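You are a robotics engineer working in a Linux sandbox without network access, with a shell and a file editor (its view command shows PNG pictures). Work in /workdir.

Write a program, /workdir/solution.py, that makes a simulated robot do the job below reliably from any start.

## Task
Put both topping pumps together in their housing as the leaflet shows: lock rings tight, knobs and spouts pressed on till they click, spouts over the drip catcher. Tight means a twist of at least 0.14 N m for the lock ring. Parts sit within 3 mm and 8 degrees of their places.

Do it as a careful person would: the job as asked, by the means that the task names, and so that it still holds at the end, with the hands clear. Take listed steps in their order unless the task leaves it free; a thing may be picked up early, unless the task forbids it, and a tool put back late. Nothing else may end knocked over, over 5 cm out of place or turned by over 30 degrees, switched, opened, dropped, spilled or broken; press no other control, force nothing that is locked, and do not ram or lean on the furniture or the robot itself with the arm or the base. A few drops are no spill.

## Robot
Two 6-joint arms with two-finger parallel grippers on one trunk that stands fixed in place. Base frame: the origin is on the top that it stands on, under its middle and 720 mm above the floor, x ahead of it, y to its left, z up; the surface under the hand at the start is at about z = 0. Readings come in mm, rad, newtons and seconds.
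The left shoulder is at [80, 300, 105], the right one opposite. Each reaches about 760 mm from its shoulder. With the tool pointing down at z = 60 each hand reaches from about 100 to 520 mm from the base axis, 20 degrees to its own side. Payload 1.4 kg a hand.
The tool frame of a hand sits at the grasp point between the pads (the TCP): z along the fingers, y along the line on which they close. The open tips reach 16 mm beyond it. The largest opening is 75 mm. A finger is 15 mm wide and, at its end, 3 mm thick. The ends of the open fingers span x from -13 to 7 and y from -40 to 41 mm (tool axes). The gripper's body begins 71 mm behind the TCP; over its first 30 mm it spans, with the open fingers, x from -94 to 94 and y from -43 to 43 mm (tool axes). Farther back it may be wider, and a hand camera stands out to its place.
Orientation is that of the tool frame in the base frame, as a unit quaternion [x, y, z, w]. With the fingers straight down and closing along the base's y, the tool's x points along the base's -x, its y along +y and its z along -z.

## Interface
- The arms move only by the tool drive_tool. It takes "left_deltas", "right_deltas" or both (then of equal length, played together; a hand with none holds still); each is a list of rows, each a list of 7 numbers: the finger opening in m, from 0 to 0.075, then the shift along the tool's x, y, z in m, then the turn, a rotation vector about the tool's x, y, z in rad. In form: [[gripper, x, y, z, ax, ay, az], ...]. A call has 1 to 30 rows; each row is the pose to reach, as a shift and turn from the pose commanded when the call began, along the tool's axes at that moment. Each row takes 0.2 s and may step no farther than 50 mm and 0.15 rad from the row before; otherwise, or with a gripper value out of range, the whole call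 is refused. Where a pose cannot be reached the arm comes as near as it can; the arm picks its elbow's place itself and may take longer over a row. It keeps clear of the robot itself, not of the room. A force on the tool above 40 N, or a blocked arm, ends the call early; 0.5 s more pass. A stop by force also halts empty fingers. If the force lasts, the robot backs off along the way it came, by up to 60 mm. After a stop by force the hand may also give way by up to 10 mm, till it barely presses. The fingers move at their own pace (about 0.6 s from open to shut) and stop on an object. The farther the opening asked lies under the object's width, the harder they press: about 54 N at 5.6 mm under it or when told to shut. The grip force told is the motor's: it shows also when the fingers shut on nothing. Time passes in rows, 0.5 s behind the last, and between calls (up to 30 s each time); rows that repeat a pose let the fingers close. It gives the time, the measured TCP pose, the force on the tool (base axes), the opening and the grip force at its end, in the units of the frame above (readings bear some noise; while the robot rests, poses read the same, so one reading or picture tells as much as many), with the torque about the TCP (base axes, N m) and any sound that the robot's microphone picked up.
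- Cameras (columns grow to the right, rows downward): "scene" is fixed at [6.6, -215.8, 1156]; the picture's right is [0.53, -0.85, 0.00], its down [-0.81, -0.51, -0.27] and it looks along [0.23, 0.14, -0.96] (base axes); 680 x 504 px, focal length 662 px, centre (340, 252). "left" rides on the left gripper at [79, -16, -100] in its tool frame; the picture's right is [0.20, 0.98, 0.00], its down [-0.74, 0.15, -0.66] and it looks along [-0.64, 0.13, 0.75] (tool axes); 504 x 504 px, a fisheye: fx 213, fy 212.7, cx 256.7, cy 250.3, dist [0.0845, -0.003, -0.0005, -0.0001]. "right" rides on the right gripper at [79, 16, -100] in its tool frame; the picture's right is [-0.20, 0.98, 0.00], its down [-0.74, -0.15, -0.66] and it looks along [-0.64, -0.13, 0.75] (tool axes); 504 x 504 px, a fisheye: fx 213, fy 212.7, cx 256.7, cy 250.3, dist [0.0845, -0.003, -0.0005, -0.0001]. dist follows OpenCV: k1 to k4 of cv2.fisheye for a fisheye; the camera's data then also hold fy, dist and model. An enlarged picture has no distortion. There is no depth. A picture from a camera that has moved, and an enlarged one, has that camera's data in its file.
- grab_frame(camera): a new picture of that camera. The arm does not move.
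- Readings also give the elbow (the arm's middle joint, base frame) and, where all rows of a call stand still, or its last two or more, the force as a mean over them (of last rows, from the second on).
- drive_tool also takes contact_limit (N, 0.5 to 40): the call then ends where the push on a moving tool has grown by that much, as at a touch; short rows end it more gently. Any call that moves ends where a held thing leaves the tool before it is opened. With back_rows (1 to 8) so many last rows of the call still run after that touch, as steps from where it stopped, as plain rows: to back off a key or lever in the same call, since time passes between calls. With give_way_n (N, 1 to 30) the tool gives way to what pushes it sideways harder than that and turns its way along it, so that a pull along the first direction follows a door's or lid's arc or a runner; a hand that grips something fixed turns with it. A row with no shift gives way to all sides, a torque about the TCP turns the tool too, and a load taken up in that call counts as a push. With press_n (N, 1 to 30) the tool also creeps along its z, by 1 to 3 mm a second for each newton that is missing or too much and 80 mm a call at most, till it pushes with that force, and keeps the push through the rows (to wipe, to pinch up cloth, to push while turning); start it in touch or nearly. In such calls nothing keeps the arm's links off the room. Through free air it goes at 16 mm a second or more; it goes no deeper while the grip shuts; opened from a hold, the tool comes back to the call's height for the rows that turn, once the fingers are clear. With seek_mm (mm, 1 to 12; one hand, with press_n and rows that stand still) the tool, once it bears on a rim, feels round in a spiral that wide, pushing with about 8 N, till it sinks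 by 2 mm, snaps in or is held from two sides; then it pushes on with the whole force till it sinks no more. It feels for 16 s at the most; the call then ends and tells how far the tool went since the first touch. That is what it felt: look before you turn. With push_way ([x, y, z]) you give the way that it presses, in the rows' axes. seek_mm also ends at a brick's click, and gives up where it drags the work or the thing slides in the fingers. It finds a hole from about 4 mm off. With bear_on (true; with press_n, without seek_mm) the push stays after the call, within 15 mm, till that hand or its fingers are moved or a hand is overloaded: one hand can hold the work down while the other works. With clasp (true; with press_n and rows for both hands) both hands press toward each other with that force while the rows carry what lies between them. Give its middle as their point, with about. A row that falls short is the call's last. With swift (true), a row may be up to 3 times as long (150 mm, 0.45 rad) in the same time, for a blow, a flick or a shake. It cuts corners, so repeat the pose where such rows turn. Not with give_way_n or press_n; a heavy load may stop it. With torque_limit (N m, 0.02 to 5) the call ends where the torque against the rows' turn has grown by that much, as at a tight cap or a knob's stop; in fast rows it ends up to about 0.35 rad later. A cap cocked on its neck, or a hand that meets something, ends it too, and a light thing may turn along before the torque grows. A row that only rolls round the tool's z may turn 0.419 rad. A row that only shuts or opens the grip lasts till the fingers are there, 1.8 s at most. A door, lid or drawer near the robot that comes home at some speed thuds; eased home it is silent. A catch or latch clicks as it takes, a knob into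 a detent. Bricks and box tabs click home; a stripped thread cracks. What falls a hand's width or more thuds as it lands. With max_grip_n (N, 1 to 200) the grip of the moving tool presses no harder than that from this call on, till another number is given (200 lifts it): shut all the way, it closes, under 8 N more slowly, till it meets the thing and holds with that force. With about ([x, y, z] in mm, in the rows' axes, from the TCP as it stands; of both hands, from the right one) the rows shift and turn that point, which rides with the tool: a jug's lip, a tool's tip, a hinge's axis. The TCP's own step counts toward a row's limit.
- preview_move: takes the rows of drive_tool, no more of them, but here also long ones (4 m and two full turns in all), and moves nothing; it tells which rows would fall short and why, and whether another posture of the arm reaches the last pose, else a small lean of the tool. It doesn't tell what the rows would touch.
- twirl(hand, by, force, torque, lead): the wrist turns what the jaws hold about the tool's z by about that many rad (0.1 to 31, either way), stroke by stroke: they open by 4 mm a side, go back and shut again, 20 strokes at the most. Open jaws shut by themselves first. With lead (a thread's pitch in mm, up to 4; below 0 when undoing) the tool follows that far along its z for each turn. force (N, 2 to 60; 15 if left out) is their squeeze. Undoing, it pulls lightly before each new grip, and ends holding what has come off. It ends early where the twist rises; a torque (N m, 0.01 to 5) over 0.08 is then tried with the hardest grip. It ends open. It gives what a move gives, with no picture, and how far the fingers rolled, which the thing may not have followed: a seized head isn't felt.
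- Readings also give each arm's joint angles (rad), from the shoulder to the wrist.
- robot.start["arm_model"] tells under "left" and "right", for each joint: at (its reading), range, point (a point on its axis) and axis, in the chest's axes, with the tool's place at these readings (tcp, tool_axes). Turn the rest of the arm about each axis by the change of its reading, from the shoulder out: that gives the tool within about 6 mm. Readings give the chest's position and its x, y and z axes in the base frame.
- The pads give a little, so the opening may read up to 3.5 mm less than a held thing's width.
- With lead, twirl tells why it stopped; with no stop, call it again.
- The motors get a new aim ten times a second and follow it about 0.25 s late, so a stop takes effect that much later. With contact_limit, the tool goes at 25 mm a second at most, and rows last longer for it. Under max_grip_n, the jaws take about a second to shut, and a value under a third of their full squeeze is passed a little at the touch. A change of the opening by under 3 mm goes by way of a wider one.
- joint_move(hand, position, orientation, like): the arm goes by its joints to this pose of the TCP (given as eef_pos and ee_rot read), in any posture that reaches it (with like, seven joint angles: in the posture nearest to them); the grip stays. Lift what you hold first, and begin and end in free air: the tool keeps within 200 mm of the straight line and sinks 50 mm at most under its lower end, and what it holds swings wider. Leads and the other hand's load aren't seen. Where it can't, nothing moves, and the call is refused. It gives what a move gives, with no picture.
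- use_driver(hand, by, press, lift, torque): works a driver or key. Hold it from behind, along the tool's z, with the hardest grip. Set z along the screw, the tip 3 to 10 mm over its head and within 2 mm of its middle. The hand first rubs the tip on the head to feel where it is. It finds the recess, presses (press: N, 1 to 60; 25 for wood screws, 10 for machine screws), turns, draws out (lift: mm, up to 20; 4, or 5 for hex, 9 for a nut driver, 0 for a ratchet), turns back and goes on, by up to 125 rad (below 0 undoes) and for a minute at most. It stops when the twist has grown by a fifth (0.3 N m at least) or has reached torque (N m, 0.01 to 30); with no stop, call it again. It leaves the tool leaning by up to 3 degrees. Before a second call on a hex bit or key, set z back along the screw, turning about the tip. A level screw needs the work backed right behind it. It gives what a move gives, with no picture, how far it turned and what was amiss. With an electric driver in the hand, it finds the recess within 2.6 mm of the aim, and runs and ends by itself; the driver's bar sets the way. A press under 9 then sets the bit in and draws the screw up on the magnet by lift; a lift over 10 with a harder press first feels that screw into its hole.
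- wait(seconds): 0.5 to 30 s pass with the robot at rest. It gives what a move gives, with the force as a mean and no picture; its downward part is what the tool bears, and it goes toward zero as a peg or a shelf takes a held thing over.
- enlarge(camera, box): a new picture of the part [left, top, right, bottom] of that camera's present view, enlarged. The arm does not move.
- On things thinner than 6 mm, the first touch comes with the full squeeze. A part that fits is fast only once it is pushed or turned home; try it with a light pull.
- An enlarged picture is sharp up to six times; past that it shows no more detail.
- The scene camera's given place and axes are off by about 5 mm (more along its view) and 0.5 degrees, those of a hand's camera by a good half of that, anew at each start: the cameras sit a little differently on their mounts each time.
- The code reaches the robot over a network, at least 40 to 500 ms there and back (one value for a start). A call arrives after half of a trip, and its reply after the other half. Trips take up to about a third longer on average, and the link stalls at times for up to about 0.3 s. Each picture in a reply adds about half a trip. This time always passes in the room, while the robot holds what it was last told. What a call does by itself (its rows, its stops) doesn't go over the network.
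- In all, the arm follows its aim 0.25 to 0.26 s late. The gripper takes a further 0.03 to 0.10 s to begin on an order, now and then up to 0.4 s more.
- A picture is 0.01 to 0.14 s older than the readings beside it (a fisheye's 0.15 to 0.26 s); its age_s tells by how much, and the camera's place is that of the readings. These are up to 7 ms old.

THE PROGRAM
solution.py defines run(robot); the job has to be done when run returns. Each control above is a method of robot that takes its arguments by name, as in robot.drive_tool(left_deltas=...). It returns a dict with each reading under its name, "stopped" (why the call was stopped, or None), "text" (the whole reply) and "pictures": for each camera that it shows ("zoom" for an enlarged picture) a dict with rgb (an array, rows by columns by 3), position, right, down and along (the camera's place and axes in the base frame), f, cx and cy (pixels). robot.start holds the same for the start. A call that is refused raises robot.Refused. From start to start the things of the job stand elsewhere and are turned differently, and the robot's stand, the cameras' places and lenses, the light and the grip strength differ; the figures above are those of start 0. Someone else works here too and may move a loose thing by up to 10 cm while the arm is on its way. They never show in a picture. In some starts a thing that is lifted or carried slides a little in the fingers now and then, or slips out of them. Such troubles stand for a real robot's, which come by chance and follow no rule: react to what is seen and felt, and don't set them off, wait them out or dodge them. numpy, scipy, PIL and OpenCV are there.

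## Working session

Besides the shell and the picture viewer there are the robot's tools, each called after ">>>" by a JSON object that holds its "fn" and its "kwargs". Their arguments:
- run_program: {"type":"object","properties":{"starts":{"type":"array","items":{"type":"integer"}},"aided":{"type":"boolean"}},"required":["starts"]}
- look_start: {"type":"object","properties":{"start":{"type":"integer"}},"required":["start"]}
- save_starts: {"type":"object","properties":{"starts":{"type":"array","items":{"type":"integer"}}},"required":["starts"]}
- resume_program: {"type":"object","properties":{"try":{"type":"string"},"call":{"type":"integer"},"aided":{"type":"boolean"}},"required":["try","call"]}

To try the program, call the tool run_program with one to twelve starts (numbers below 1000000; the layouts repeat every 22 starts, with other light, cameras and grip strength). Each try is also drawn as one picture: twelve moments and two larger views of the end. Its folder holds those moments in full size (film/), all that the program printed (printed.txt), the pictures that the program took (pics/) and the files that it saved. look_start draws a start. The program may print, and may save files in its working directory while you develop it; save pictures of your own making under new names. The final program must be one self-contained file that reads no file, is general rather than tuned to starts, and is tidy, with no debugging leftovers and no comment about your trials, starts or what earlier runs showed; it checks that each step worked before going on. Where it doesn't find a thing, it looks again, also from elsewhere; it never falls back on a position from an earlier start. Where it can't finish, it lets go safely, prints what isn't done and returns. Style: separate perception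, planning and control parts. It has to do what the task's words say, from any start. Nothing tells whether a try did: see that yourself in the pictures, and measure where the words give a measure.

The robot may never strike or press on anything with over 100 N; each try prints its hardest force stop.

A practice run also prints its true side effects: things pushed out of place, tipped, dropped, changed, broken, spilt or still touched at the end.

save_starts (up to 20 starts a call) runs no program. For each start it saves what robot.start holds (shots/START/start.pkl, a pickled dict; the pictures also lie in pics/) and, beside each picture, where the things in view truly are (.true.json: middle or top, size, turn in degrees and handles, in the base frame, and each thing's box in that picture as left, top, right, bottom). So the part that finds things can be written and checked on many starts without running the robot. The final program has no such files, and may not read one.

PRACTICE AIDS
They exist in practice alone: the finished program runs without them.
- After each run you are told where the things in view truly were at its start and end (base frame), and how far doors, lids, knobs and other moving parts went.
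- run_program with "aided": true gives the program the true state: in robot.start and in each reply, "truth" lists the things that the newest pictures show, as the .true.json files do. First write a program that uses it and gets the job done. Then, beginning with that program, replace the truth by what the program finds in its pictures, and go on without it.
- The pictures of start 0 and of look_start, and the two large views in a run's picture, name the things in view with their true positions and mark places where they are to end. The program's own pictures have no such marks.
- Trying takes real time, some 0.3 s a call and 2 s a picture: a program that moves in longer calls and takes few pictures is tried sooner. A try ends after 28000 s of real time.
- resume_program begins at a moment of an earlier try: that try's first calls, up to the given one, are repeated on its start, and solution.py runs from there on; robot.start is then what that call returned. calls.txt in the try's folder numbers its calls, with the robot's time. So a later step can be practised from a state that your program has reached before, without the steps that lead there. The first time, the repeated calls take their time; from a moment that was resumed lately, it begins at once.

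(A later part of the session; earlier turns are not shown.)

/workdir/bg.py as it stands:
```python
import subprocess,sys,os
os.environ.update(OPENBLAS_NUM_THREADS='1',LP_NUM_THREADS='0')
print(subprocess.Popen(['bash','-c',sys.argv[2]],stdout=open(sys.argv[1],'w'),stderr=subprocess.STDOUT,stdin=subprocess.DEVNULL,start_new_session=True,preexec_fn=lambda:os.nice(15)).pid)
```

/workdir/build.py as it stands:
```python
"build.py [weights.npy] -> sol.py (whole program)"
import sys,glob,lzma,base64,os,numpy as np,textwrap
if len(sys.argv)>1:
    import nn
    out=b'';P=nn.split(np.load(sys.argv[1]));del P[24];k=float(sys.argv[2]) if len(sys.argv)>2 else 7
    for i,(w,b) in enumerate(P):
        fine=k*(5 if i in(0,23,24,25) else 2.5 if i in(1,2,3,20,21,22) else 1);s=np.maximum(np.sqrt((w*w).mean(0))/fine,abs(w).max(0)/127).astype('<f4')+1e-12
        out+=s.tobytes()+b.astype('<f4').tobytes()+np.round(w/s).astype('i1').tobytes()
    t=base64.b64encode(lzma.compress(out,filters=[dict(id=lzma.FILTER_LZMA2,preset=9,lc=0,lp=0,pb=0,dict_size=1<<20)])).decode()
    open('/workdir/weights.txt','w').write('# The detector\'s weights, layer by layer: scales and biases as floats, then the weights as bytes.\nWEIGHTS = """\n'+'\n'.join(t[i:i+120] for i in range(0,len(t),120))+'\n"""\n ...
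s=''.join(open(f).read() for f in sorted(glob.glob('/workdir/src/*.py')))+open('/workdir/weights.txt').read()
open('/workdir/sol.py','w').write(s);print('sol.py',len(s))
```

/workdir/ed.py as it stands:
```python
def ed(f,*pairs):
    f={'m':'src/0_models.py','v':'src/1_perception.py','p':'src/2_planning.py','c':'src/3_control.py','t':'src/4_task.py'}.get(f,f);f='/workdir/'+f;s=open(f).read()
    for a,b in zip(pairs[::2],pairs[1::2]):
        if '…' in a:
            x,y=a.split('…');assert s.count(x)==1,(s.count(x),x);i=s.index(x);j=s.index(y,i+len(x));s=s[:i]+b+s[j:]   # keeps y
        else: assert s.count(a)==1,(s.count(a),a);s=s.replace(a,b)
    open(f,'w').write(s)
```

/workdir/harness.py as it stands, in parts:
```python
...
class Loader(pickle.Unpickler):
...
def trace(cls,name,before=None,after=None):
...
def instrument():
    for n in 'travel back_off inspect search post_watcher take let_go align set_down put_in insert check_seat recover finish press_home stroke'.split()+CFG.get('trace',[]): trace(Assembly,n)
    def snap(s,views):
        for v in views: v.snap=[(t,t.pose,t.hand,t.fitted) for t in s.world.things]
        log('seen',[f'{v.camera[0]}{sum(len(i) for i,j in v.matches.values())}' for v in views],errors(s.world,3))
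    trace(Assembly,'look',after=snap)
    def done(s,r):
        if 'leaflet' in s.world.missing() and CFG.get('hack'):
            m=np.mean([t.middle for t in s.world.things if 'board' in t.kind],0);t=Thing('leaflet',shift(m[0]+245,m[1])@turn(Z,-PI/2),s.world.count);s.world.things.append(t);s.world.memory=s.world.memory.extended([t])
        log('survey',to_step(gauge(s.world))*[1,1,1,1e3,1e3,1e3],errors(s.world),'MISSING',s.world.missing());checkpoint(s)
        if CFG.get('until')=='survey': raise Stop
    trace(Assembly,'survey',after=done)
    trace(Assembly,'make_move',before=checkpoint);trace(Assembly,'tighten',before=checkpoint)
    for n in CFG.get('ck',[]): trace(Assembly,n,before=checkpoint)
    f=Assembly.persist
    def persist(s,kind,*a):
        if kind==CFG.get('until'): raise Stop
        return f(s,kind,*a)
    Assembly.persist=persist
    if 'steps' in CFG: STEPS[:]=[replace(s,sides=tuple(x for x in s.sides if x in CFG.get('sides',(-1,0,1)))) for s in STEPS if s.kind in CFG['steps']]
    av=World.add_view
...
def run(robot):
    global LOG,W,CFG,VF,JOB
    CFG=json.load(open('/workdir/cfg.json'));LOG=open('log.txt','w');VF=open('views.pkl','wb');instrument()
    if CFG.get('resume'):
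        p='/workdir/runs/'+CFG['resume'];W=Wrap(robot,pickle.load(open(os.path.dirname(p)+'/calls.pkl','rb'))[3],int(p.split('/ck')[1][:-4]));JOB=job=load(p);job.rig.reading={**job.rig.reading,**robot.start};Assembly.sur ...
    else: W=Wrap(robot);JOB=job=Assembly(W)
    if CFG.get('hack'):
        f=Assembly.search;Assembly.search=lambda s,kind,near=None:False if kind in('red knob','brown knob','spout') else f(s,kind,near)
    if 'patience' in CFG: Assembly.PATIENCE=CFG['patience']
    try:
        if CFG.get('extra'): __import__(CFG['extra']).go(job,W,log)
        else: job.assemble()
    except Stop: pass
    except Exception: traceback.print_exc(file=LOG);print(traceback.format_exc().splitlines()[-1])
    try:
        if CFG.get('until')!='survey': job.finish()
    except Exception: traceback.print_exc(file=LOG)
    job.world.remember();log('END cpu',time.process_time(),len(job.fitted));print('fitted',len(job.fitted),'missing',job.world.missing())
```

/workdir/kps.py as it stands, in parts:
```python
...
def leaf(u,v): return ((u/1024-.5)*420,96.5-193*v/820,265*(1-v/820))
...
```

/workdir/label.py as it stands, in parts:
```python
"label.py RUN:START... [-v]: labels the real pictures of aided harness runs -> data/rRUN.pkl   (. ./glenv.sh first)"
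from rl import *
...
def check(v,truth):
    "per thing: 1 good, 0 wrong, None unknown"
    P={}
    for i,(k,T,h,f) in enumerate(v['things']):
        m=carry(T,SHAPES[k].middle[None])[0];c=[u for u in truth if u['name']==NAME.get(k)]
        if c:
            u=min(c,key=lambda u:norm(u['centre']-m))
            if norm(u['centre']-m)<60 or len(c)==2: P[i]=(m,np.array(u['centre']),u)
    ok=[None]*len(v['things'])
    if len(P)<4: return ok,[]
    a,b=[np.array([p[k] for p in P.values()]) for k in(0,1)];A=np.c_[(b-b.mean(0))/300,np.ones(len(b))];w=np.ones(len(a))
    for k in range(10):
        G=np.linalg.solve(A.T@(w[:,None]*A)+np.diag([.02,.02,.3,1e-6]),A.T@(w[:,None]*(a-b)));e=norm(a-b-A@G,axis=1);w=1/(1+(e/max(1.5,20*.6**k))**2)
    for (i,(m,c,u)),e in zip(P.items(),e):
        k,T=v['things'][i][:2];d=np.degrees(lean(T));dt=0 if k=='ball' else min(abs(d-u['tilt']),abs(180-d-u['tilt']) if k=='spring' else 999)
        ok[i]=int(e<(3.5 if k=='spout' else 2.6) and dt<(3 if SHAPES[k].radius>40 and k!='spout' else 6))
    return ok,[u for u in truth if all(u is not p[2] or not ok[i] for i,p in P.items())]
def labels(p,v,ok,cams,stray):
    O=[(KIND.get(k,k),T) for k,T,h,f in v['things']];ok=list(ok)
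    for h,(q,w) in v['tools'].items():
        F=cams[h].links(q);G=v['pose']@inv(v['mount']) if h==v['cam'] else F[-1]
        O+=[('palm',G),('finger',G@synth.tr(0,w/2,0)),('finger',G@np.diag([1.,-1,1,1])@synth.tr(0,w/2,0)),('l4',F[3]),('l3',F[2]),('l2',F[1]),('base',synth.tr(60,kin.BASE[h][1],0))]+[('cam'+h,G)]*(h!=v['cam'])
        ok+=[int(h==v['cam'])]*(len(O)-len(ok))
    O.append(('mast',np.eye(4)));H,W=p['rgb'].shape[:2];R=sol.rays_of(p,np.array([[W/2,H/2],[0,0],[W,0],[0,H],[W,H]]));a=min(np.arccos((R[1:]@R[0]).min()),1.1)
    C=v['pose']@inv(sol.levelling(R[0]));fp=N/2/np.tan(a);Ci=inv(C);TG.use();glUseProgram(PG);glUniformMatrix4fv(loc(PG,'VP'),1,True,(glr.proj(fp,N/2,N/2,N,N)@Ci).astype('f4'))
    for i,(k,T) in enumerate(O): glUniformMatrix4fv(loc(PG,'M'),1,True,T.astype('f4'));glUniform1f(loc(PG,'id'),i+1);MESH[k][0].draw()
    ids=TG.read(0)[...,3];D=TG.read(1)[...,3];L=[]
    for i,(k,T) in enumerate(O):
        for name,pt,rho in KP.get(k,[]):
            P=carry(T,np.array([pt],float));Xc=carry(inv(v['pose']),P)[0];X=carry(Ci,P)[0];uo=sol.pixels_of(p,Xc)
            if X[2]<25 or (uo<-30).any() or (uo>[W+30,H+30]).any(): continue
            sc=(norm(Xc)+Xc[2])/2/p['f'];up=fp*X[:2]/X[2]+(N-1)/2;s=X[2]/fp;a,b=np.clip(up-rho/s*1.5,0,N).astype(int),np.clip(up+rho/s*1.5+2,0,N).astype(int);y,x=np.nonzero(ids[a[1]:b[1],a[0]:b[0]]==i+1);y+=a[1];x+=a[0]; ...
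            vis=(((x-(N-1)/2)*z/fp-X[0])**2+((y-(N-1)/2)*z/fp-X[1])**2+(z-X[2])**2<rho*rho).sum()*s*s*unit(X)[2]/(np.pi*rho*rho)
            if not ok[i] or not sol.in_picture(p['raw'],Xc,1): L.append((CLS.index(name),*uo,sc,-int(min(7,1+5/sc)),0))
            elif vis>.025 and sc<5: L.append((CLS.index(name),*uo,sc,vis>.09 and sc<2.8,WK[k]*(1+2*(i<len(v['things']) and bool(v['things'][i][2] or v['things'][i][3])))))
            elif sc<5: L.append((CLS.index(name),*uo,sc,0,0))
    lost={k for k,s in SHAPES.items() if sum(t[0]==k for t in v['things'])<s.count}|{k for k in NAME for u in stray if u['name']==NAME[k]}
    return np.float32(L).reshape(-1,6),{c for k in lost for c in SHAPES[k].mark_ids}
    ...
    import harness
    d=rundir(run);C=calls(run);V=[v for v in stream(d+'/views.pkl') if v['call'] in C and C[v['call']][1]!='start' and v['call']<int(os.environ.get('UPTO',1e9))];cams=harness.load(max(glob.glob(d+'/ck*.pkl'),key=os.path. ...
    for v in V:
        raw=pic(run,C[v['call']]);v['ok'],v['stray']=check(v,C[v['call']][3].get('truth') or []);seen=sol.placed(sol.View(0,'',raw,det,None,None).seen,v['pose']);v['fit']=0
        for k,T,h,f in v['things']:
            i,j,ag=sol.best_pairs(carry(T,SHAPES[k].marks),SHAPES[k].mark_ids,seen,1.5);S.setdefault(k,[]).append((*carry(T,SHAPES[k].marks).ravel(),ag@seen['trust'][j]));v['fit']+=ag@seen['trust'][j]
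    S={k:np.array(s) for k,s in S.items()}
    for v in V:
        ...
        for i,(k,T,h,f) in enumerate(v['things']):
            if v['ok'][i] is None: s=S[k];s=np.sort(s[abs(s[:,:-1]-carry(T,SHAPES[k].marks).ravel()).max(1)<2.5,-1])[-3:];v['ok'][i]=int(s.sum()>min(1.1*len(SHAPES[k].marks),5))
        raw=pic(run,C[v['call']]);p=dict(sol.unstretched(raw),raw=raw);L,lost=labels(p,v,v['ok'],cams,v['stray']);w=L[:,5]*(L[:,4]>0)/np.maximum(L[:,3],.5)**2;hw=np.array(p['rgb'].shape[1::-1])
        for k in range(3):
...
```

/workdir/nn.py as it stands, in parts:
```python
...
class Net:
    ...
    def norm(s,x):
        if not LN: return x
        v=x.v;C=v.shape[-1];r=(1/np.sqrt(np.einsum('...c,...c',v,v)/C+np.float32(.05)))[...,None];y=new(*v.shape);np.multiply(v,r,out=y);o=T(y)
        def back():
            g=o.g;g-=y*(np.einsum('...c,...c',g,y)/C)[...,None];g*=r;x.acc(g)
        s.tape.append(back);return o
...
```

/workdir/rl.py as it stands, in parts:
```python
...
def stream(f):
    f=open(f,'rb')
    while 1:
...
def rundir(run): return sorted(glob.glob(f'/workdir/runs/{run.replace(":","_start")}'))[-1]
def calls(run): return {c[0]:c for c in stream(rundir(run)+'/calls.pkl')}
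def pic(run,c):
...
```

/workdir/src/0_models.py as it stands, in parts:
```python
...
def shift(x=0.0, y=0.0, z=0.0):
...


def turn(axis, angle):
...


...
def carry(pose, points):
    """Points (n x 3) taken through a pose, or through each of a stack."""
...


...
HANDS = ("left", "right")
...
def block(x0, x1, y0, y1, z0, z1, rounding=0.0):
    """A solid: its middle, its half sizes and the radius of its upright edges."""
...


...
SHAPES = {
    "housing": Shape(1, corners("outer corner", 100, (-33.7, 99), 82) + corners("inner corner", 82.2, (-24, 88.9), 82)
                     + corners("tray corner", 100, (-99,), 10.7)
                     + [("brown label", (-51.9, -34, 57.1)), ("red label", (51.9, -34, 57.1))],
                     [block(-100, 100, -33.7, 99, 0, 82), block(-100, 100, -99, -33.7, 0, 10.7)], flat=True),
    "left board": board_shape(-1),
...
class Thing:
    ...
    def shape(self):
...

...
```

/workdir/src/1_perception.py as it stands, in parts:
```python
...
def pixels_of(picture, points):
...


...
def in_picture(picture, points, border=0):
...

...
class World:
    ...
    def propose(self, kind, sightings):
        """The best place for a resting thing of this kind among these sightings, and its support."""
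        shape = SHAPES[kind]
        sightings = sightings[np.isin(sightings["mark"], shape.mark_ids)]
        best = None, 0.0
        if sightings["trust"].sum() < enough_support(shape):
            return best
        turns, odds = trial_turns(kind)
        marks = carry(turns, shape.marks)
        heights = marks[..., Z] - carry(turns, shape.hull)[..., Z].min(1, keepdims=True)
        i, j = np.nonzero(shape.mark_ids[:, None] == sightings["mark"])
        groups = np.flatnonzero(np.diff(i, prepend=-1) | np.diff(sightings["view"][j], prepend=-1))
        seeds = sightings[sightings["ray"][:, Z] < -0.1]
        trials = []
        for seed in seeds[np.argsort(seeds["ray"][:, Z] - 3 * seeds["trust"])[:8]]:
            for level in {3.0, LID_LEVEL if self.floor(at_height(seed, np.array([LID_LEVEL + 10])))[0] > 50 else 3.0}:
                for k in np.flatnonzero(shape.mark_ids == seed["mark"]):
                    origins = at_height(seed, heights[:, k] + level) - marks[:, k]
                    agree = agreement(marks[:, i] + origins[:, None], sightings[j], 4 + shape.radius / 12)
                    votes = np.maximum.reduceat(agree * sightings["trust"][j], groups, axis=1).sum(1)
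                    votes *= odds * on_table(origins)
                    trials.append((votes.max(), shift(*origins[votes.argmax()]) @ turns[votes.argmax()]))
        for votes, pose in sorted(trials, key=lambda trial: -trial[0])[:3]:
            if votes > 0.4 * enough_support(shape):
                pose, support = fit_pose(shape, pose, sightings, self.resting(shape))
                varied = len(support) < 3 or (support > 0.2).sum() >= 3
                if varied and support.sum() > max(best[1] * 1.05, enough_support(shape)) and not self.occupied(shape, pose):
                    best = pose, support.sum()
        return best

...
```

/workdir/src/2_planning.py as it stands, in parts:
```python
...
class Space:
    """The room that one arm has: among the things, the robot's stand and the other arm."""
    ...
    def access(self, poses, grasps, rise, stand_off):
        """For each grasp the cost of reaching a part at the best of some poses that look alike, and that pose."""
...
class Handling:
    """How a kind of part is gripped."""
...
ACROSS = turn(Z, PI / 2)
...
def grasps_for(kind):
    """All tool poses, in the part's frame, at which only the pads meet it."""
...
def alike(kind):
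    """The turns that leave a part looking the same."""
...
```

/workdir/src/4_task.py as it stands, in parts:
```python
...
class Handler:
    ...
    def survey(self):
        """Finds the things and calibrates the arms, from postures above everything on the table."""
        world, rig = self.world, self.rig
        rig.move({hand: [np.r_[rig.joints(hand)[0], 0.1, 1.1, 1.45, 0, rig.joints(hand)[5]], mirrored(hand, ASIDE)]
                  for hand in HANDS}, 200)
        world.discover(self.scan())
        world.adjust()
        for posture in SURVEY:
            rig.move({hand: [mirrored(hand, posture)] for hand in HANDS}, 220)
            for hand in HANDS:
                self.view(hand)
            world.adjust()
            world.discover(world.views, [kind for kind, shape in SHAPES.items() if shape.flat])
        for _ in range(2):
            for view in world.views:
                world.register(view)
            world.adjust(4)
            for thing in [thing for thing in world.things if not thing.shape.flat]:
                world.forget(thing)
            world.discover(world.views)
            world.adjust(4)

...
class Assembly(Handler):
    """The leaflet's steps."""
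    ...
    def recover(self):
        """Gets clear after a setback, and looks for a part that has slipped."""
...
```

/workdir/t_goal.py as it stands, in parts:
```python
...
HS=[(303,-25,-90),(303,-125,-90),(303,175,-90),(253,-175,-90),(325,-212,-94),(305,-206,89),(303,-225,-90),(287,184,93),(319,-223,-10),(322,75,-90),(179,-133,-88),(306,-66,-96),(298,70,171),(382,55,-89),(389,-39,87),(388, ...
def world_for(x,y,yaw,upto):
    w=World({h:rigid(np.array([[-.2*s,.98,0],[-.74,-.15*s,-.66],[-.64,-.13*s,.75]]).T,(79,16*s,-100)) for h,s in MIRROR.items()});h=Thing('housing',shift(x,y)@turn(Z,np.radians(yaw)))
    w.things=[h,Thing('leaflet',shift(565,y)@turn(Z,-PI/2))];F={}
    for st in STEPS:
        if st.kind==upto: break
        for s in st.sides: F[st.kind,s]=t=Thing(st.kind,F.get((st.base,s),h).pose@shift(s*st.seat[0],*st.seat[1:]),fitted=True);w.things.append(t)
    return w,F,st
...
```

View /tmp/m.png

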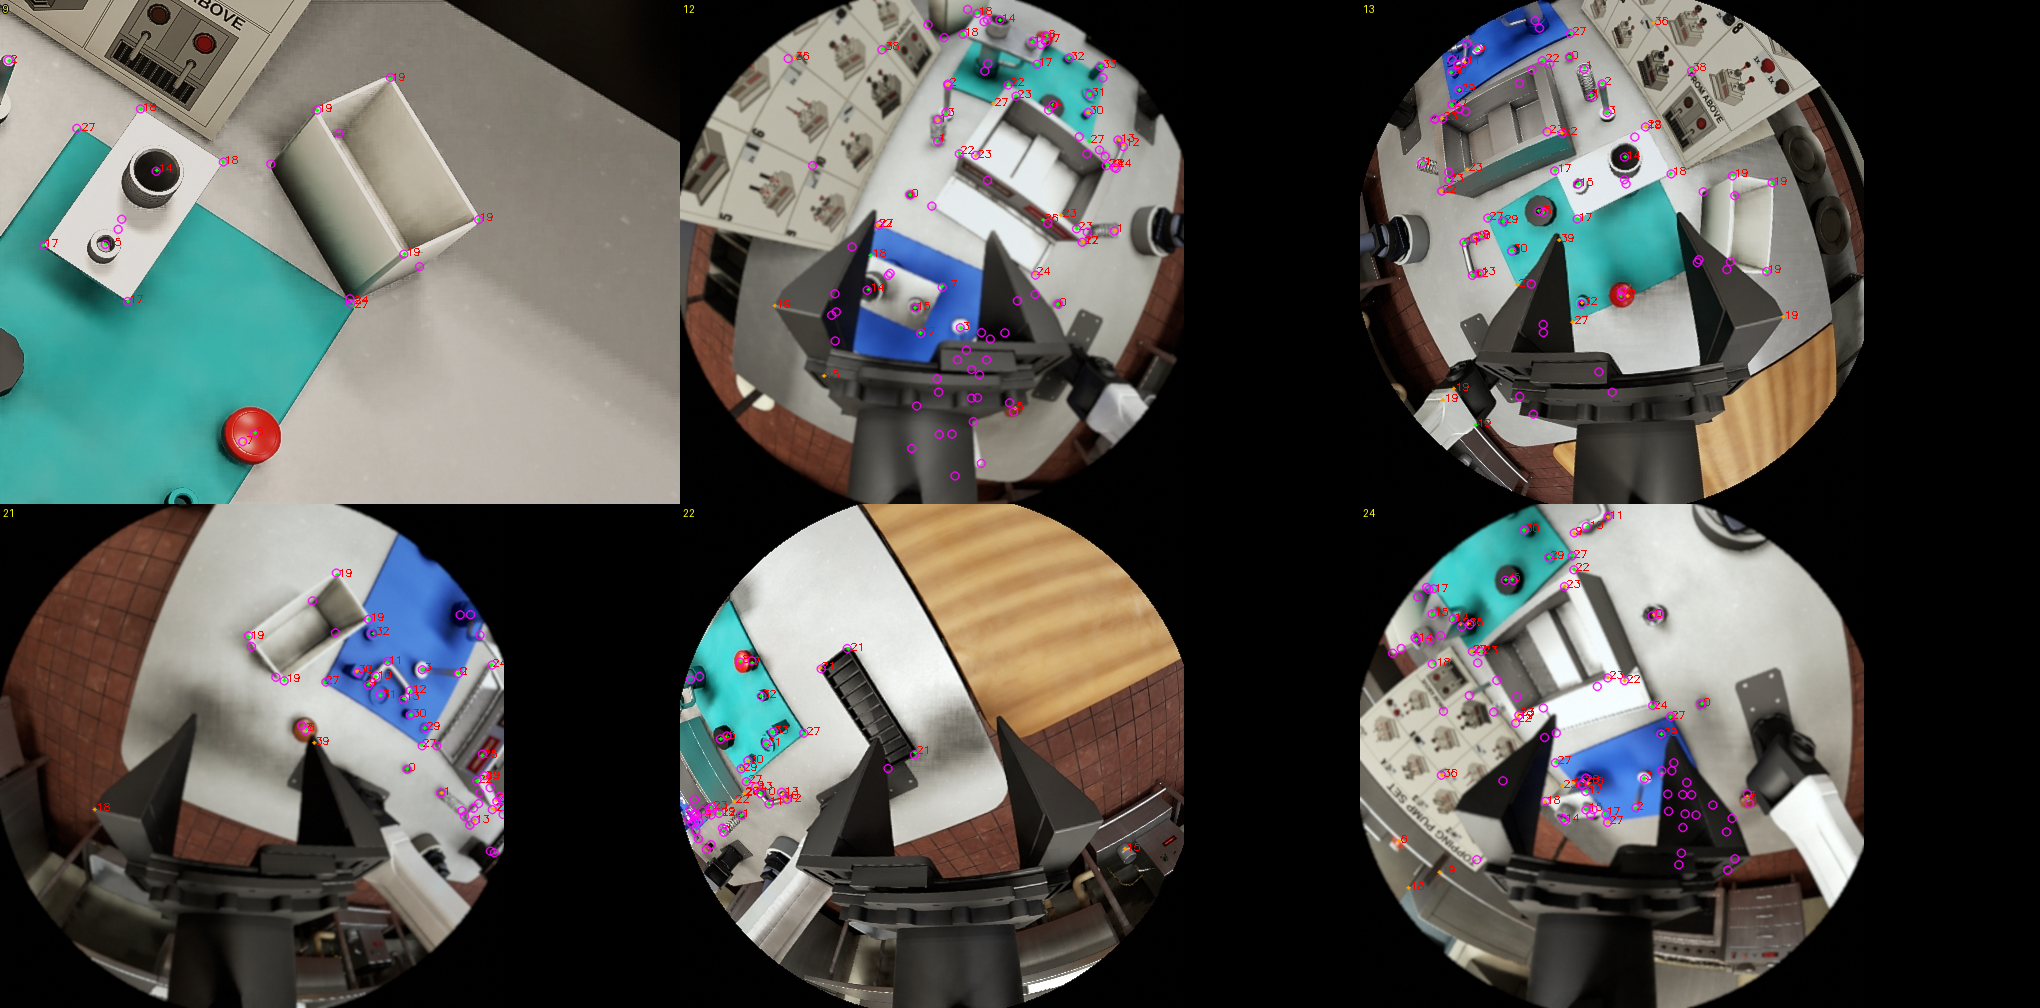

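```bash
cd /workdir; grep -n "def leaf" kps.py; cat > leaffit.py <<'EOF'
"fits the leaflet's pose by its texture (for labelling)"
from rl import *
from sol import *
from kps import leaf
from scipy.optimize import minimize
from scipy.ndimage import map_coordinates
T=cv2.cvtColor(cv2.imread('/workdir/assets/leaflet.png'),cv2.COLOR_BGR2GRAY).astype('f4')
def band(im,s):
    a=np.log(im+8);a=cv2.GaussianBlur(a,(0,0),s)-cv2.GaussianBlur(a,(0,0),3*s);return a/np.sqrt(cv2.GaussianBlur(a*a,(0,0),5*s)+.002)
def fit(views,guess,free=False):
    "views: (picture, pose)"
    x=np.r_[guess,np.zeros(4)];P=lambda x:shift(x[0],x[1],x[3])@turn(Z,-PI/2+x[2]/200)@turn(X,x[4]/200)@np.diag([1+x[5]/200]*3+[1])
    for mm in(9,4,2):
        st=int(mm*2.44*1.3);v,u=np.mgrid[10:810:st,10:1014:st].reshape(2,-1);t=band(T,mm*2.44)[v,u];X3=np.array([leaf(a,b) for a,b in zip(u,v)]);D=[]
        for p,pose in views:
            Xc=carry(inv(pose)@P(x),X3);ok=in_picture(p,Xc,10)
            if ok.mean()>.15: D.append((p,inv(pose),ok,band(cv2.cvtColor(p['rgb'],cv2.COLOR_RGB2GRAY).astype('f4'),max(.6,mm*.8*p['f']/np.median(norm(Xc[ok],axis=1))))))
        def cost(y):
            y=np.r_[y,np.zeros(6-len(y))]
            return -sum(map_coordinates(im,pixels_of(p,carry(I@P(y),X3[ok])).T[::-1],order=1)@t[ok] for p,I,ok,im in D)/sum(d[2].sum() for d in D)
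        if mm==9: x[:3]=min([x[:3]+(a,b,0) for a in range(-36,37,12) for b in range(-48,49,12)],key=cost)
        n=6 if free and mm<9 else 3;r=minimize(cost,x[:n],method='Nelder-Mead',options=dict(initial_simplex=x[:n]+np.vstack([np.zeros(n),np.eye(n)*mm]),xatol=.2,fatol=1e-3));x[:n]=r.x
    return P(x),x,-r.fun
if __name__=='__main__':
    np.set_printoptions(precision=1,suppress=True,linewidth=200)
    for run in sys.argv[1:]:
        C=calls(run);V=[v for v in stream(rundir(run)+'/views.pkl') if v['call'] in C and v['call']<45];B=[T_[:2,3] for k,T_,h,f in V[-1]['things'] if 'board' in k];hy=[T_[1,3] for k,T_,h,f in V[-1]['things'] if k=='housing'][0]
        for free in(0,1): print(run,np.array(B).ravel(),*fit([(pic(run,C[v['call']]),v['pose']) for v in V],(max(b[0] for b in B)+255,hy),free)[1:])
EOF
time python3 leaffit.py 016:53 016:55 016:58 016:64 013:3 011:4
```

```text
3:def leaf(u,v): return ((u/1024-.5)*420,96.5-193*v/820,265*(1-v/820))
016:53 [ 340.1   20.7  342.4 -469.5] [ 597.6 -263.5   -8.1    0.     0.     0. ] 0.061508481822675244
016:53 [ 340.1   20.7  342.4 -469.5] [ 603.7 -265.2  -10.8    9.8   24.1   -1. ] 0.12742171146781153
016:55 [ 375.  -409.3  331.8 -371.2] [ 584.2 -143.1   -0.3    0.     0.     0. ] 0.07759938818416548
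016:55 [ 375.  -409.3  331.8 -371.2] [ 590.  -142.9   -0.1    9.6   24.2   -0.6] 0.15171197220302568
016:58 [ 342.1  319.   339.2 -171.9] [616.3  68.   -2.    0.    0.    0. ] 0.0794711397039279
016:58 [ 342.1  319.   339.2 -171.9] [623.4  67.5  -4.3   9.   24.2  -0.6] 0.12867700870950827
016:64 [ 110.5 -215.3  336.1 -217.5] [595.9  26.1  -8.    0.    0.    0. ] 0.09649104801019848
016:64 [ 110.5 -215.3  336.1 -217.5] [602.7  26.2  -9.4   8.5  24.   -1.4] 0.1681189318998878
013:3 [ 287.7   68.4  289.3 -422.2] [ 543.1 -163.8    2.     0.     0.     0. ] 0.06943820197101963
013:3 [ 287.7   68.4  289.3 -422.2] [ 550.9 -163.8    2.6    9.3   25.6   -0.3] 0.13291614984384523
011:4 [ 324.8   15.6  318.5 -472.2] [ 592.7 -236.9   -5.1    0.     0.     0. ] 0.07293164216481937
011:4 [ 324.8   15.6  318.5 -472.2] [ 599.  -237.9   -8.1   10.9   26.    -1.1] 0.1459642505384166
real	1m24.741s
user	1m20.955s
sys	0m0.414s
```

```bash
cd /workdir; cat evalnet.py | cut -c1-300; python3 -c "
from sol import *
from kps import leaf
P=shift(z=9.5)@turn(X,.122)
print(carry(P,.996*SHAPES['leaflet'].marks).round(1), carry(P,.996*np.array([leaf(0,0),leaf(0,820)])))"; grep -n "leaflet\|tex5\|T5" synth.py | cut -c1-50; grep -n "265" synth.py | cut -c1-260
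```

```text
import sys,nn,numpy as np,pickle,cv2
from kps import CLS
net=nn.Net(np.load(sys.argv[1]));d=pickle.load(open('data/val.pkl','rb'))[::2];R=[];fp=0
for j,L in d:
    D=nn.detect(net,cv2.imdecode(np.frombuffer(j,'u1'),1)[...,::-1].copy(),.3)
    for l in L[(L[:,4]>0)&(L[:,3]<1.6)&(abs(L[:,1:3]-96)<88).all(1)]:
        m=D[D[:,0]==l[0]];e=np.linalg.norm(m[:,1:3]-l[1:3],axis=1);R.append((l[0],e.min() if len(e) else 99))
    for m in D: l=L[L[:,0]==m[0]];fp+=not(np.linalg.norm(l[:,1:3]-m[1:3],axis=1)<6).any()
a=sum(nn.step(net,[cv2.imdecode(np.frombuffer(j,'u1'),1)[...,::-1].copy()],[L],train=False) for j,L in d);print((a[1]/a[0]).round(3),np.exp(a[2]/a[0]).round(3),(a[3]/a[0]).round(3),end=' ')
R=np.array(R);ok=R[:,1]<5;print('recall',ok.mean().round(3),'median',np.median(R[ok,1]).round(3),'fp/pic',fp/len(d))
if len(sys.argv)>2: print('; '.join(f"{c} {ok[R[:,0]==i].mean():.2f} {np.median(R[ok&(R[:,0]==i),1]):.2f}" for i,c in enumerate(CLS)))
[[-2.006e+02  4.640e+01  2.529e+02]
 [ 2.006e+02  4.640e+01  2.529e+02]
 [ 2.000e+00  2.000e-01  1.697e+02]
 [-9.890e+01 -4.660e+01  8.550e+01]
 [ 1.030e+02 -4.520e+01  8.790e+01]] [[-209.16         63.27874609  283.1750352 ]
 [-209.16        -95.39960636   -2.19684157]]
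10:MATS='steel wire chrome white black ringblack r
50:tex(5,np.array(Image.open('/workdir/assets/leaf
57:MESH={k:[glr.Mesh(models.build(k),MATS)] for k 
104:    hy=U(-230,190);H=tr(U(180,390),hy,0)@(rz(-
151:      red=(col((.62,.015,.015)),0,U(.2,.4),0),
168:WK=dict(ball=2.5,spring=1.2,plunger=1.2,ring=1
19: if(m==10){if(abs(L.y+96.5-L.z*193./265.)<.5&&abs(L.x)<209.9){vec3 t=texture(leaf,vec2(L.x/420.+.5,1.-L.z/265.)).rgb;c*=t*t*1.9;}}
```

```bash
cd /workdir; cat > e.py <<'EOF'
from ed import ed
ed('m','''[("step 1", (-201.4…    "jar": Shape''','''[("step 1", (-200.6, 46.4, 252.9)), ("step 4", (200.6, 46.4, 252.9)), ("step 7", (2, 0.2, 169.7)),
                         ("step 10", (-98.9, -46.6, 85.5)), ("plan view", (103, -45.2, 87.9))],
                     [block(-212, 212, -97 + z * 0.556, 100, 0, z + 12) for z in range(0, 284, 12)], flat=True),
''')
ed('v','''varied = len(support) < 3 or (support > 0.2).sum() >= 3''','''varied = len(support) < 3 or (support > 0.2).sum() >= (5 if len(support) > 8 else 3)''')
ed('t','''            for thing in [thing for thing in world.things if not thing.shape.flat]:
''','''            for thing in list(world.things):
''')
ed('leaffit.py','x=np.r_[guess,np.zeros(4)]','x=np.r_[guess,0,9.5,24.4,-.8]')
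ed('label.py',"""out=[];S={}
""","""out=[];S={}
    import leaffit
    if V[0]['call']<45: LF,_,q=leaffit.fit([(pic(run,C[v['call']]),v['pose']) for v in V if v['call']<45],([T[0,3] for k,T,h,f in V[-1]['things'] if k=='right board'][0]+260,[T[1,3] for k,T,h,f in V[-1]['things'] if k=='housing'][0]));print('leaflet',_[:3].round(),round(q,2),end=' ')
    else: LF,q=[T for k,T,h,f in V[-1]['things'] if k=='leaflet'][0],0
    for v in V: v['things']=[t for t in v['things'] if t[0]!='leaflet']+[('leaflet',LF,None,False)]
""","""        for i,(k,T,h,f) in enumerate(v['things']):
            if v['ok'][i] is None: s=S[k];""","""        v['ok'][-1]=1 if q>.085 else None;v['unsure']=set()
        for i,(k,T,h,f) in enumerate(v['things']):
            if v['ok'][i] is None: s=S[k];""","""len(SHAPES[k].marks),5))
""","""len(SHAPES[k].marks),5));v['unsure']|=set() if v['ok'][i] or f and k in('ball','spring') else {k}
""","lost={k for","lost=v['unsure']|{k for")
ed('harness.py',"shift(m[0]+245,m[1])","shift(m[0]+260,m[1])")
ed('t_goal.py',"shift(565,y)","shift(595,y)")
ed('p','''Handling([(shift(x, y, 12) @ ACROSS…                        + [(shift(x, 0, 12)''','''Handling([(shift(x, y, 12) @ ACROSS, 40.4 - 6.4 * (abs(x) > 70), abs(x) / 70)
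                         for x in (-73, -38, 0, 38, 73) for y in (-13, -6, 0, 6, 13)]
''')
EOF
python3 e.py && python3 build.py ema.npy; (. ./glenv.sh; python3 bg.py label.log 'python3 label.py 011:0 011:1 011:3 011:4 012:10 012:3 012:6 012:9 013:10 013:3 013:6 013:9 014:10 016:53 016:55 016:64; UPTO=550 python3 label.py 016:58')
cat > t_tmp.py <<'EOF'
from t_goal import *
np.set_printoptions(precision=2,suppress=True)
kind='catcher';G=grasps_for(kind);print(len(G))
for hs in HS:
    w,F,st=world_for(*hs,kind);P=w.things[0].pose@shift(*st.seat);print(hs,end=' ')
    for h in HANDS:
        c,k=Space(w,h).access(P@alike(kind),G,14,27);i=(c+G['cost']/2).argmin();T=alike(kind)[k[i]]@G['pose'][i]
        print(h[0],np.isfinite(c).sum(),*([c[i].round(1),G['width'][i],T[:3,3].round(),T[:3,2]] if np.isfinite(c[i]) else []),end=' | ')
    print()
EOF
python3 t_tmp.py
```

```text
sol.py 497385
6653
724
(303, -25, -90) l 9 1.9 40.4 [ 0.  2. 22.] [ 0.    0.34 -0.94] | r 8 2.0 40.4 [ 0.  2. 22.] [ 0.    0.34 -0.94] | 
(303, -125, -90) l 9 1.6 40.4 [ 0. 11. 23.] [ 0.    0.17 -0.98] | r 8 0.9 2.0 [-50. -25.  23.] [ 0.34 -0.   -0.94] | 
(303, 175, -90) l 9 0.7 2.0 [ 50. -25.  23.] [-0.34  0.   -0.94] | r 9 1.2 34.0 [73. -2. 23.] [ 0.    0.17 -0.98] | 
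(253, -175, -90) l 4 1.1 34.0 [-73.  -2.  23.] [ 0.    0.17 -0.98] | r 9 0.7 2.0 [-50. -25.  23.] [ 0.34 -0.   -0.94] | 
(325, -212, -94) l 6 1.6 34.0 [-73.   2.  22.] [ 0.    0.34 -0.94] | r 9 0.7 2.0 [-50. -25.  23.] [ 0.34 -0.   -0.94] | 
(305, -206, 89) l 0 | r 14 0.9 2.0 [-15. -25.  23.] [ 0.5  -0.   -0.87] | 
(303, -225, -90) l 4 1.2 34.0 [-73.  -2.  23.] [ 0.    0.17 -0.98] | r 9 0.6 2.0 [-50. -25.  23.] [ 0.34 -0.   -0.94] | 
(287, 184, 93) l 16 0.9 2.0 [ 14. -25.  23.] [-0.5   0.   -0.87] | r 0 | 
(319, -223, -10) l 0 | r 9 1.4 40.4 [ 0. 11. 23.] [ 0.    0.17 -0.98] | 
(322, 75, -90) l 6 1.7 2.0 [ 48. -25.  24.] [-0.17  0.   -0.98] | r 9 1.9 40.4 [ 0.  2. 22.] [ 0.    0.34 -0.94] | 
(179, -133, -88) l 0 | r 2 2.0 40.4 [ 0.  4. 23.] [ 0.    0.17 -0.98] | 
(306, -66, -96) l 5 2.3 40.4 [ 0.  2. 22.] [ 0.    0.34 -0.94] | r 13 1.9 40.4 [ 0.  2. 22.] [ 0.    0.34 -0.94] | 
(298, 70, 171) l 9 1.5 40.4 [ 0. 11. 23.] [ 0.    0.17 -0.98] | r 0 | 
(382, 55, -89) l 2 2.3 2.0 [ 48. -25.  24.] [-0.17  0.   -0.98] | r 0 | 
(389, -39, 87) l 0 | r 1 2.9 2.0 [-48. -25.  24.] [ 0.17 -0.   -0.98] | 
(388, -228, 7) l 0 | r 5 1.4 40.4 [ 0. 11. 23.] [ 0.    0.17 -0.98] | 
(303, 25, -90) l 8 2.0 40.4 [ 0.  2. 22.] [ 0.    0.34 -0.94] | r 9 1.9 40.4 [ 0.  2. 22.] [ 0.    0.34 -0.94] | 
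```

```bash
cd /workdir; cat > e.py <<'EOF'
from ed import ed
ed('harness.py',"recover finish press_home stroke","recover clear_hands press_home stroke lower approach point_spout",
"if CFG.get('until')!='survey': job.finish()","if CFG.get('until')!='survey': job.recover();job.persist('hands',job.clear_hands)",
"""    if CFG.get('hack'):
        f=Assembly.search;Assembly.search=lambda s,kind,near=None:False if kind in('red knob','brown knob','spout') else f(s,kind,near)
""","",
"trace(Assembly,'tighten',before=checkpoint)","trace(Assembly,'tighten',before=checkpoint);trace(Assembly,'point_spout',before=checkpoint)",
" approach point_spout'"," approach'",
"print('fitted',len(job.fitted),","print('done',len(job.done),'fitted',len(job.fitted),")
EOF
python3 e.py; echo '{"patience":7}' > cfg.json; cat label.log
```

```text
leaflet [605. -22.   9.] 0.09 011:0 27 views 71 crops 1172 labels
leaflet [ 609. -127.   -8.] 0.07 011:1 26 views 65 crops 1061 labels
leaflet [ 543. -163.    2.] 0.07 011:3 27 views 74 crops 1144 labels
leaflet [ 593. -237.   -5.] 0.07 011:4 26 views 62 crops 1066 labels
leaflet [606.  86.   1.] 0.09 012:10 39 views 93 crops 1783 labels
leaflet [ 543. -164.    3.] 0.06 012:3 39 views 107 crops 1725 labels
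leaflet [ 595. -205.    8.] 0.06 012:6 42 views 83 crops 1527 labels
leaflet [ 598. -266.   -9.] 0.06 012:9 39 views 103 crops 1956 labels
leaflet [605.  86.   1.] 0.1 013:10 167 views 464 crops 8303 labels
leaflet [ 543. -164.    2.] 0.07 013:3 128 views 369 crops 5572 labels
leaflet [ 595. -206.    8.] 0.08 013:6 114 views 314 crops 4991 labels
leaflet [ 598. -266.  -10.] 0.07 013:9 111 views 304 crops 4586 labels
014:10 131 views 350 crops 6388 labels
leaflet [ 598. -263.   -8.] 0.06 016:53 244 views 703 crops 10144 labels
leaflet [ 584. -143.   -0.] 0.08 016:55 271 views 597 crops 9291 labels
leaflet [596.  26.  -8.] 0.1 016:64 181 views 515 crops 9297 labels
leaflet [616.  68.  -2.] 0.08 016:58 251 views 723 crops 13035 labels
```

>>> {"fn": "run_program", "kwargs": {"starts": [44,61,75,80], "aided": true}}

```text
start 44: the program ran to its end; ended at 465 s after 319 calls; force stops 0; side effects: none; picture: runs/017_start44/film.png
truly, at the start (base frame, mm): pump housing middle [303.0, -25.0, 41.0], turned -90.0 degrees; drip catcher middle [252.0, -493.0, 10.0], turned 175.0 degrees; pump jar middle [433.0, 378.0, 55.0], turned -41.0 degrees; pump body middle [371.0, 237.0, 65.0], turned 81.0 degrees; valve ball middle [266.0, 233.0, 16.0], turned 166.0 degrees; return spring middle [464.0, 7.0, 35.0], turned 168.0 degrees; plunger middle [280.0, 187.0, 50.0], turned -2.0 degrees; pump jar middle [418.0, -366.0, 58.0], turned 95.0 degrees; pump body middle [387.0, -208.0, 65.0], turned 36.0 degrees; valve ball middle [512.0, -180.0, 8.0], turned 3.0 degrees; return spring middle [92.0, 26.0, 35.0], turned 139.0 degrees; plunger middle [282.0, -207.0, 50.0], turned 14.0 degrees; lock ring middle [70.0, 130.0, 9.0], turned -173.0 degrees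; pump knob middle [453.0, 70.0, 13.0], turned -1.0 degrees; spout middle [184.0, 233.0, 9.0], turned 167.0 degrees; lock ring middle [181.0, -359.0, 14.0], turned 76.0 degrees
truly, at the end (base frame, mm): pump housing middle [303.0, -25.0, 41.0], turned -90.0 degrees; drip catcher middle [252.0, -493.0, 10.0], turned 175.0 degrees; pump jar middle [147.0, -68.0, 55.0], turned -156.0 degrees; pump body middle [371.0, 237.0, 65.0], turned 81.0 degrees; valve ball middle [266.0, 233.0, 16.0], turned 166.0 degrees; return spring middle [464.0, 7.0, 35.0], turned 168.0 degrees; plunger middle [280.0, 187.0, 50.0], turned -2.0 degrees; pump jar middle [335.0, -77.0, 62.0], turned 90.0 degrees; pump body middle [387.0, -208.0, 65.0], turned 36.0 degrees; valve ball middle [512.0, -180.0, 8.0], turned 3.0 degrees; return spring middle [75.0, 54.0, 11.0], turned -149.0 degrees; plunger middle [282.0, -207.0, 50.0], turned 14.0 degrees; lock ring middle [70.0, 130.0, 9.0], turned -173.0 degrees; pump knob middle [453.0, 70.0, 13.0], turned -1.0 degrees; spout middle [184.0, 233.0, 9.0], turned 167.0 degrees; lock ring middle [181.0, -359.0, 14.0], turned 76.0 degrees
jar: it didn't go in
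jar: it didn't go in
jar: it didn't go in
jar: it didn't go in
jar: there is no clear way
jar: the jar wasn't seen where it had been
jar: no grasp was found
jar: no grasp was found
jar: no grasp was found
jar: no grasp was found
jar: no grasp was found
jar: no grasp was found
sol.Setback: too many setbacks with the jar
done 0 fitted 1 missing []

start 61: the program ran to its end; ended at 543 s after 425 calls; force stops 0; side effects: none; picture: runs/017_start61/film.png
truly, at the start (base frame, mm): pump housing middle [389.0, -39.0, 41.0], turned 87.0 degrees; drip catcher middle [359.0, -503.0, 10.0], turned 91.0 degrees; pump jar middle [471.0, 353.0, 56.0], turned -24.0 degrees; pump body middle [427.0, 173.0, 65.0], turned -91.0 degrees; valve ball middle [314.0, 288.0, 16.0], turned -179.0 degrees; return spring middle [-12.0, 242.0, 35.0], turned -148.0 degrees; plunger middle [343.0, 383.0, 42.0], turned 75.0 degrees; pump jar middle [412.0, -323.0, 58.0], turned -92.0 degrees; pump body middle [413.0, -222.0, 65.0], turned -90.0 degrees; valve ball middle [487.0, -388.0, 8.0], turned 132.0 degrees; return spring middle [61.0, -171.0, 35.0], turned -167.0 degrees; plunger middle [89.0, -83.0, 42.0], turned 169.0 degrees; lock ring middle [236.0, 0.0, 9.0], turned 44.0 degrees; pump knob middle [373.0, 318.0, 21.0], turned 160.0 degrees; spout middle [217.0, 357.0, 13.0], turned -151.0 degrees; lock ring middle [296.0, -202.0, 17.0], turned 90.0 degrees
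truly, at the end (base frame, mm): pump housing middle [389.0, -39.0, 41.0], turned 87.0 degrees; drip catcher middle [359.0, -503.0, 10.0], turned 91.0 degrees; pump jar middle [358.0, 14.0, 62.0], turned -93.0 degrees; pump body middle [427.0, 173.0, 65.0], turned -91.0 degrees; valve ball middle [314.0, 288.0, 16.0], turned -179.0 degrees; return spring middle [-12.0, 242.0, 35.0], turned -148.0 degrees; plunger middle [343.0, 383.0, 42.0], turned 75.0 degrees; pump jar middle [230.0, -78.0, 55.0], turned -66.0 degrees; pump body middle [413.0, -222.0, 65.0], turned -90.0 degrees; valve ball middle [487.0, -388.0, 8.0], turned 132.0 degrees; return spring middle [61.0, -171.0, 35.0], turned -167.0 degrees; plunger middle [89.0, -83.0, 42.0], turned 169.0 degrees; lock ring middle [236.0, 0.0, 9.0], turned 44.0 degrees; pump knob middle [373.0, 318.0, 21.0], turned 160.0 degrees; spout middle [217.0, 357.0, 13.0], turned -151.0 degrees; lock ring middle [296.0, -202.0, 17.0], turned 90.0 degrees
jar: it didn't go in
jar: it didn't go in
jar: it didn't go in
jar: it didn't go in
jar: the jar wasn't seen where it had been
jar: the fingers didn't get round the jar
jar: the fingers didn't get round the jar
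jar: the fingers didn't get round the jar
jar: the fingers didn't get round the jar
jar: the fingers didn't get round the jar
jar: the fingers didn't get round the jar
sol.Setback: too many setbacks with the jar
done 0 fitted 1 missing ['spout']

start 75: the program ran to its end; ended at 710 s after 521 calls; force stops 0; side effects: none; picture: runs/017_start75/film.png
truly, at the start (base frame, mm): pump housing middle [303.0, -225.0, 41.0], turned -90.0 degrees; drip catcher middle [278.0, -652.0, 10.0], turned -175.0 degrees; pump jar middle [413.0, 72.0, 58.0], turned -90.0 degrees; pump body middle [346.0, 190.0, 57.0], turned -81.0 degrees; valve ball middle [442.0, -130.0, 8.0], turned -124.0 degrees; return spring middle [243.0, 82.0, 43.0], turned 0.0 degrees; plunger middle [465.0, 204.0, 42.0], turned -16.0 degrees; pump jar middle [413.0, -522.0, 58.0], turned -90.0 degrees; pump body middle [373.0, -413.0, 65.0], turned 11.0 degrees; valve ball middle [158.0, -378.0, 8.0], turned 162.0 degrees; return spring middle [18.0, -465.0, 35.0], turned 177.0 degrees; plunger middle [485.0, -619.0, 42.0], turned 166.0 degrees; lock ring middle [384.0, -12.0, 17.0], turned 71.0 degrees; pump knob middle [532.0, 108.0, 13.0], turned 9.0 degrees; spout middle [133.0, -75.0, 8.0], turned 168.0 degrees; lock ring middle [59.0, -125.0, 9.0], turned -128.0 degrees
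truly, at the end (base frame, mm): pump housing middle [303.0, -225.0, 41.0], turned -90.0 degrees; drip catcher middle [278.0, -652.0, 10.0], turned -175.0 degrees; pump jar middle [335.0, -173.0, 62.0], turned -91.0 degrees; pump body middle [315.0, -172.0, 92.0], turned 55.0 degrees; valve ball middle [301.0, -163.0, 45.0], turned 40.0 degrees; return spring middle [351.0, -275.0, 69.0], turned -61.0 degrees; plunger middle [465.0, 204.0, 42.0], turned -16.0 degrees; pump jar middle [335.0, -276.0, 62.0], turned -90.0 degrees; pump body middle [335.0, -276.0, 83.0], turned -90.0 degrees; return spring middle [308.0, 65.0, 19.0], turned -54.0 degrees; plunger middle [485.0, -619.0, 42.0], turned 166.0 degrees; lock ring middle [384.0, -12.0, 17.0], turned 70.0 degrees; pump knob middle [532.0, 108.0, 13.0], turned 9.0 degrees; spout middle [133.0, -75.0, 8.0], turned 168.0 degrees; lock ring middle [59.0, -125.0, 9.0], turned -128.0 degrees; pump knob middle [272.0, -414.0, 21.0], turned 0.0 degrees
spring: the spring slid in the fingers
spring: the spring slid in the fingers
spring: it didn't go in
spring: it didn't go in
spring: it didn't go in
spring: it didn't go in
spring: the spring slid in the fingers
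sol.Setback: too many setbacks with the spring
done 6 fitted 7 missing []

start 80: the program ran to its end; ended at 670 s after 479 calls; force stops 0; side effects: none; picture: runs/017_start80/film.png
truly, at the start (base frame, mm): pump housing middle [298.0, 70.0, 41.0], turned 171.0 degrees; drip catcher middle [172.0, -400.0, 10.0], turned -179.0 degrees; pump jar middle [233.0, 494.0, 50.0], turned 64.0 degrees; pump body middle [413.0, 272.0, 65.0], turned -90.0 degrees; valve ball middle [149.0, 210.0, 8.0], turned 42.0 degrees; return spring middle [447.0, 46.0, 35.0], turned -122.0 degrees; plunger middle [295.0, 304.0, 50.0], turned 5.0 degrees; pump jar middle [531.0, -242.0, 50.0], turned 151.0 degrees; pump body middle [413.0, -122.0, 65.0], turned -90.0 degrees; valve ball middle [450.0, 148.0, 8.0], turned 81.0 degrees; return spring middle [145.0, 71.0, 35.0], turned 24.0 degrees; plunger middle [455.0, -3.0, 42.0], turned -147.0 degrees; lock ring middle [489.0, 376.0, 14.0], turned 69.0 degrees; spout middle [246.0, 336.0, 16.0], turned 165.0 degrees; lock ring middle [296.0, -102.0, 17.0], turned 90.0 degrees; pump knob middle [353.0, -266.0, 21.0], turned 102.0 degrees
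truly, at the end (base frame, mm): pump housing middle [298.0, 70.0, 41.0], turned 171.0 degrees; drip catcher middle [172.0, -400.0, 10.0], turned -179.0 degrees; pump jar middle [241.0, 44.0, 62.0], turned -9.0 degrees; pump body middle [241.0, 44.0, 83.0], turned 171.0 degrees; plunger middle [238.0, 28.0, 146.0], turned -20.0 degrees; pump jar middle [344.0, 28.0, 62.0], turned 171.0 degrees; pump body middle [344.0, 28.0, 83.0], turned 171.0 degrees; plunger middle [341.0, 12.0, 146.0], turned -167.0 degrees; lock ring middle [238.0, 28.0, 143.0], turned 15.0 degrees; pump knob middle [126.0, 424.0, 13.0], turned -135.0 degrees; spout middle [246.0, 336.0, 16.0], turned 165.0 degrees; lock ring middle [342.0, 12.0, 137.0], turned 52.0 degrees; pump knob middle [353.0, -266.0, 21.0], turned 102.0 degrees; spout middle [145.0, -108.0, 8.0], turned 169.0 degrees
jar: the jar slid in the fingers
body: stopped in row 6 (right hand): the held thing left the tool; the commanded pose is now the measured one
ring: stopped in row 17 (right hand): the held thing left the tool; the commanded pose is now the measured one
ring: stopped in row 14 (right hand): the held thing left the tool; the commanded pose is now the measured one
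ring: stopped in row 20 (right hand): the held thing left the tool; the commanded pose is now the measured one
ring: stopped in row 13 (right hand): the held thing left the tool; the commanded pose is now the measured one
ring: stopped in row 12 (right hand): the held thing left the tool; the commanded pose is now the measured one
ring: stopped in row 13 (right hand): the held thing left the tool; the commanded pose is now the measured one
ring: stopped in row 12 (right hand): the held thing left the tool; the commanded pose is now the measured one
sol.Setback: too many setbacks with the ring
done 10 fitted 12 missing []
```

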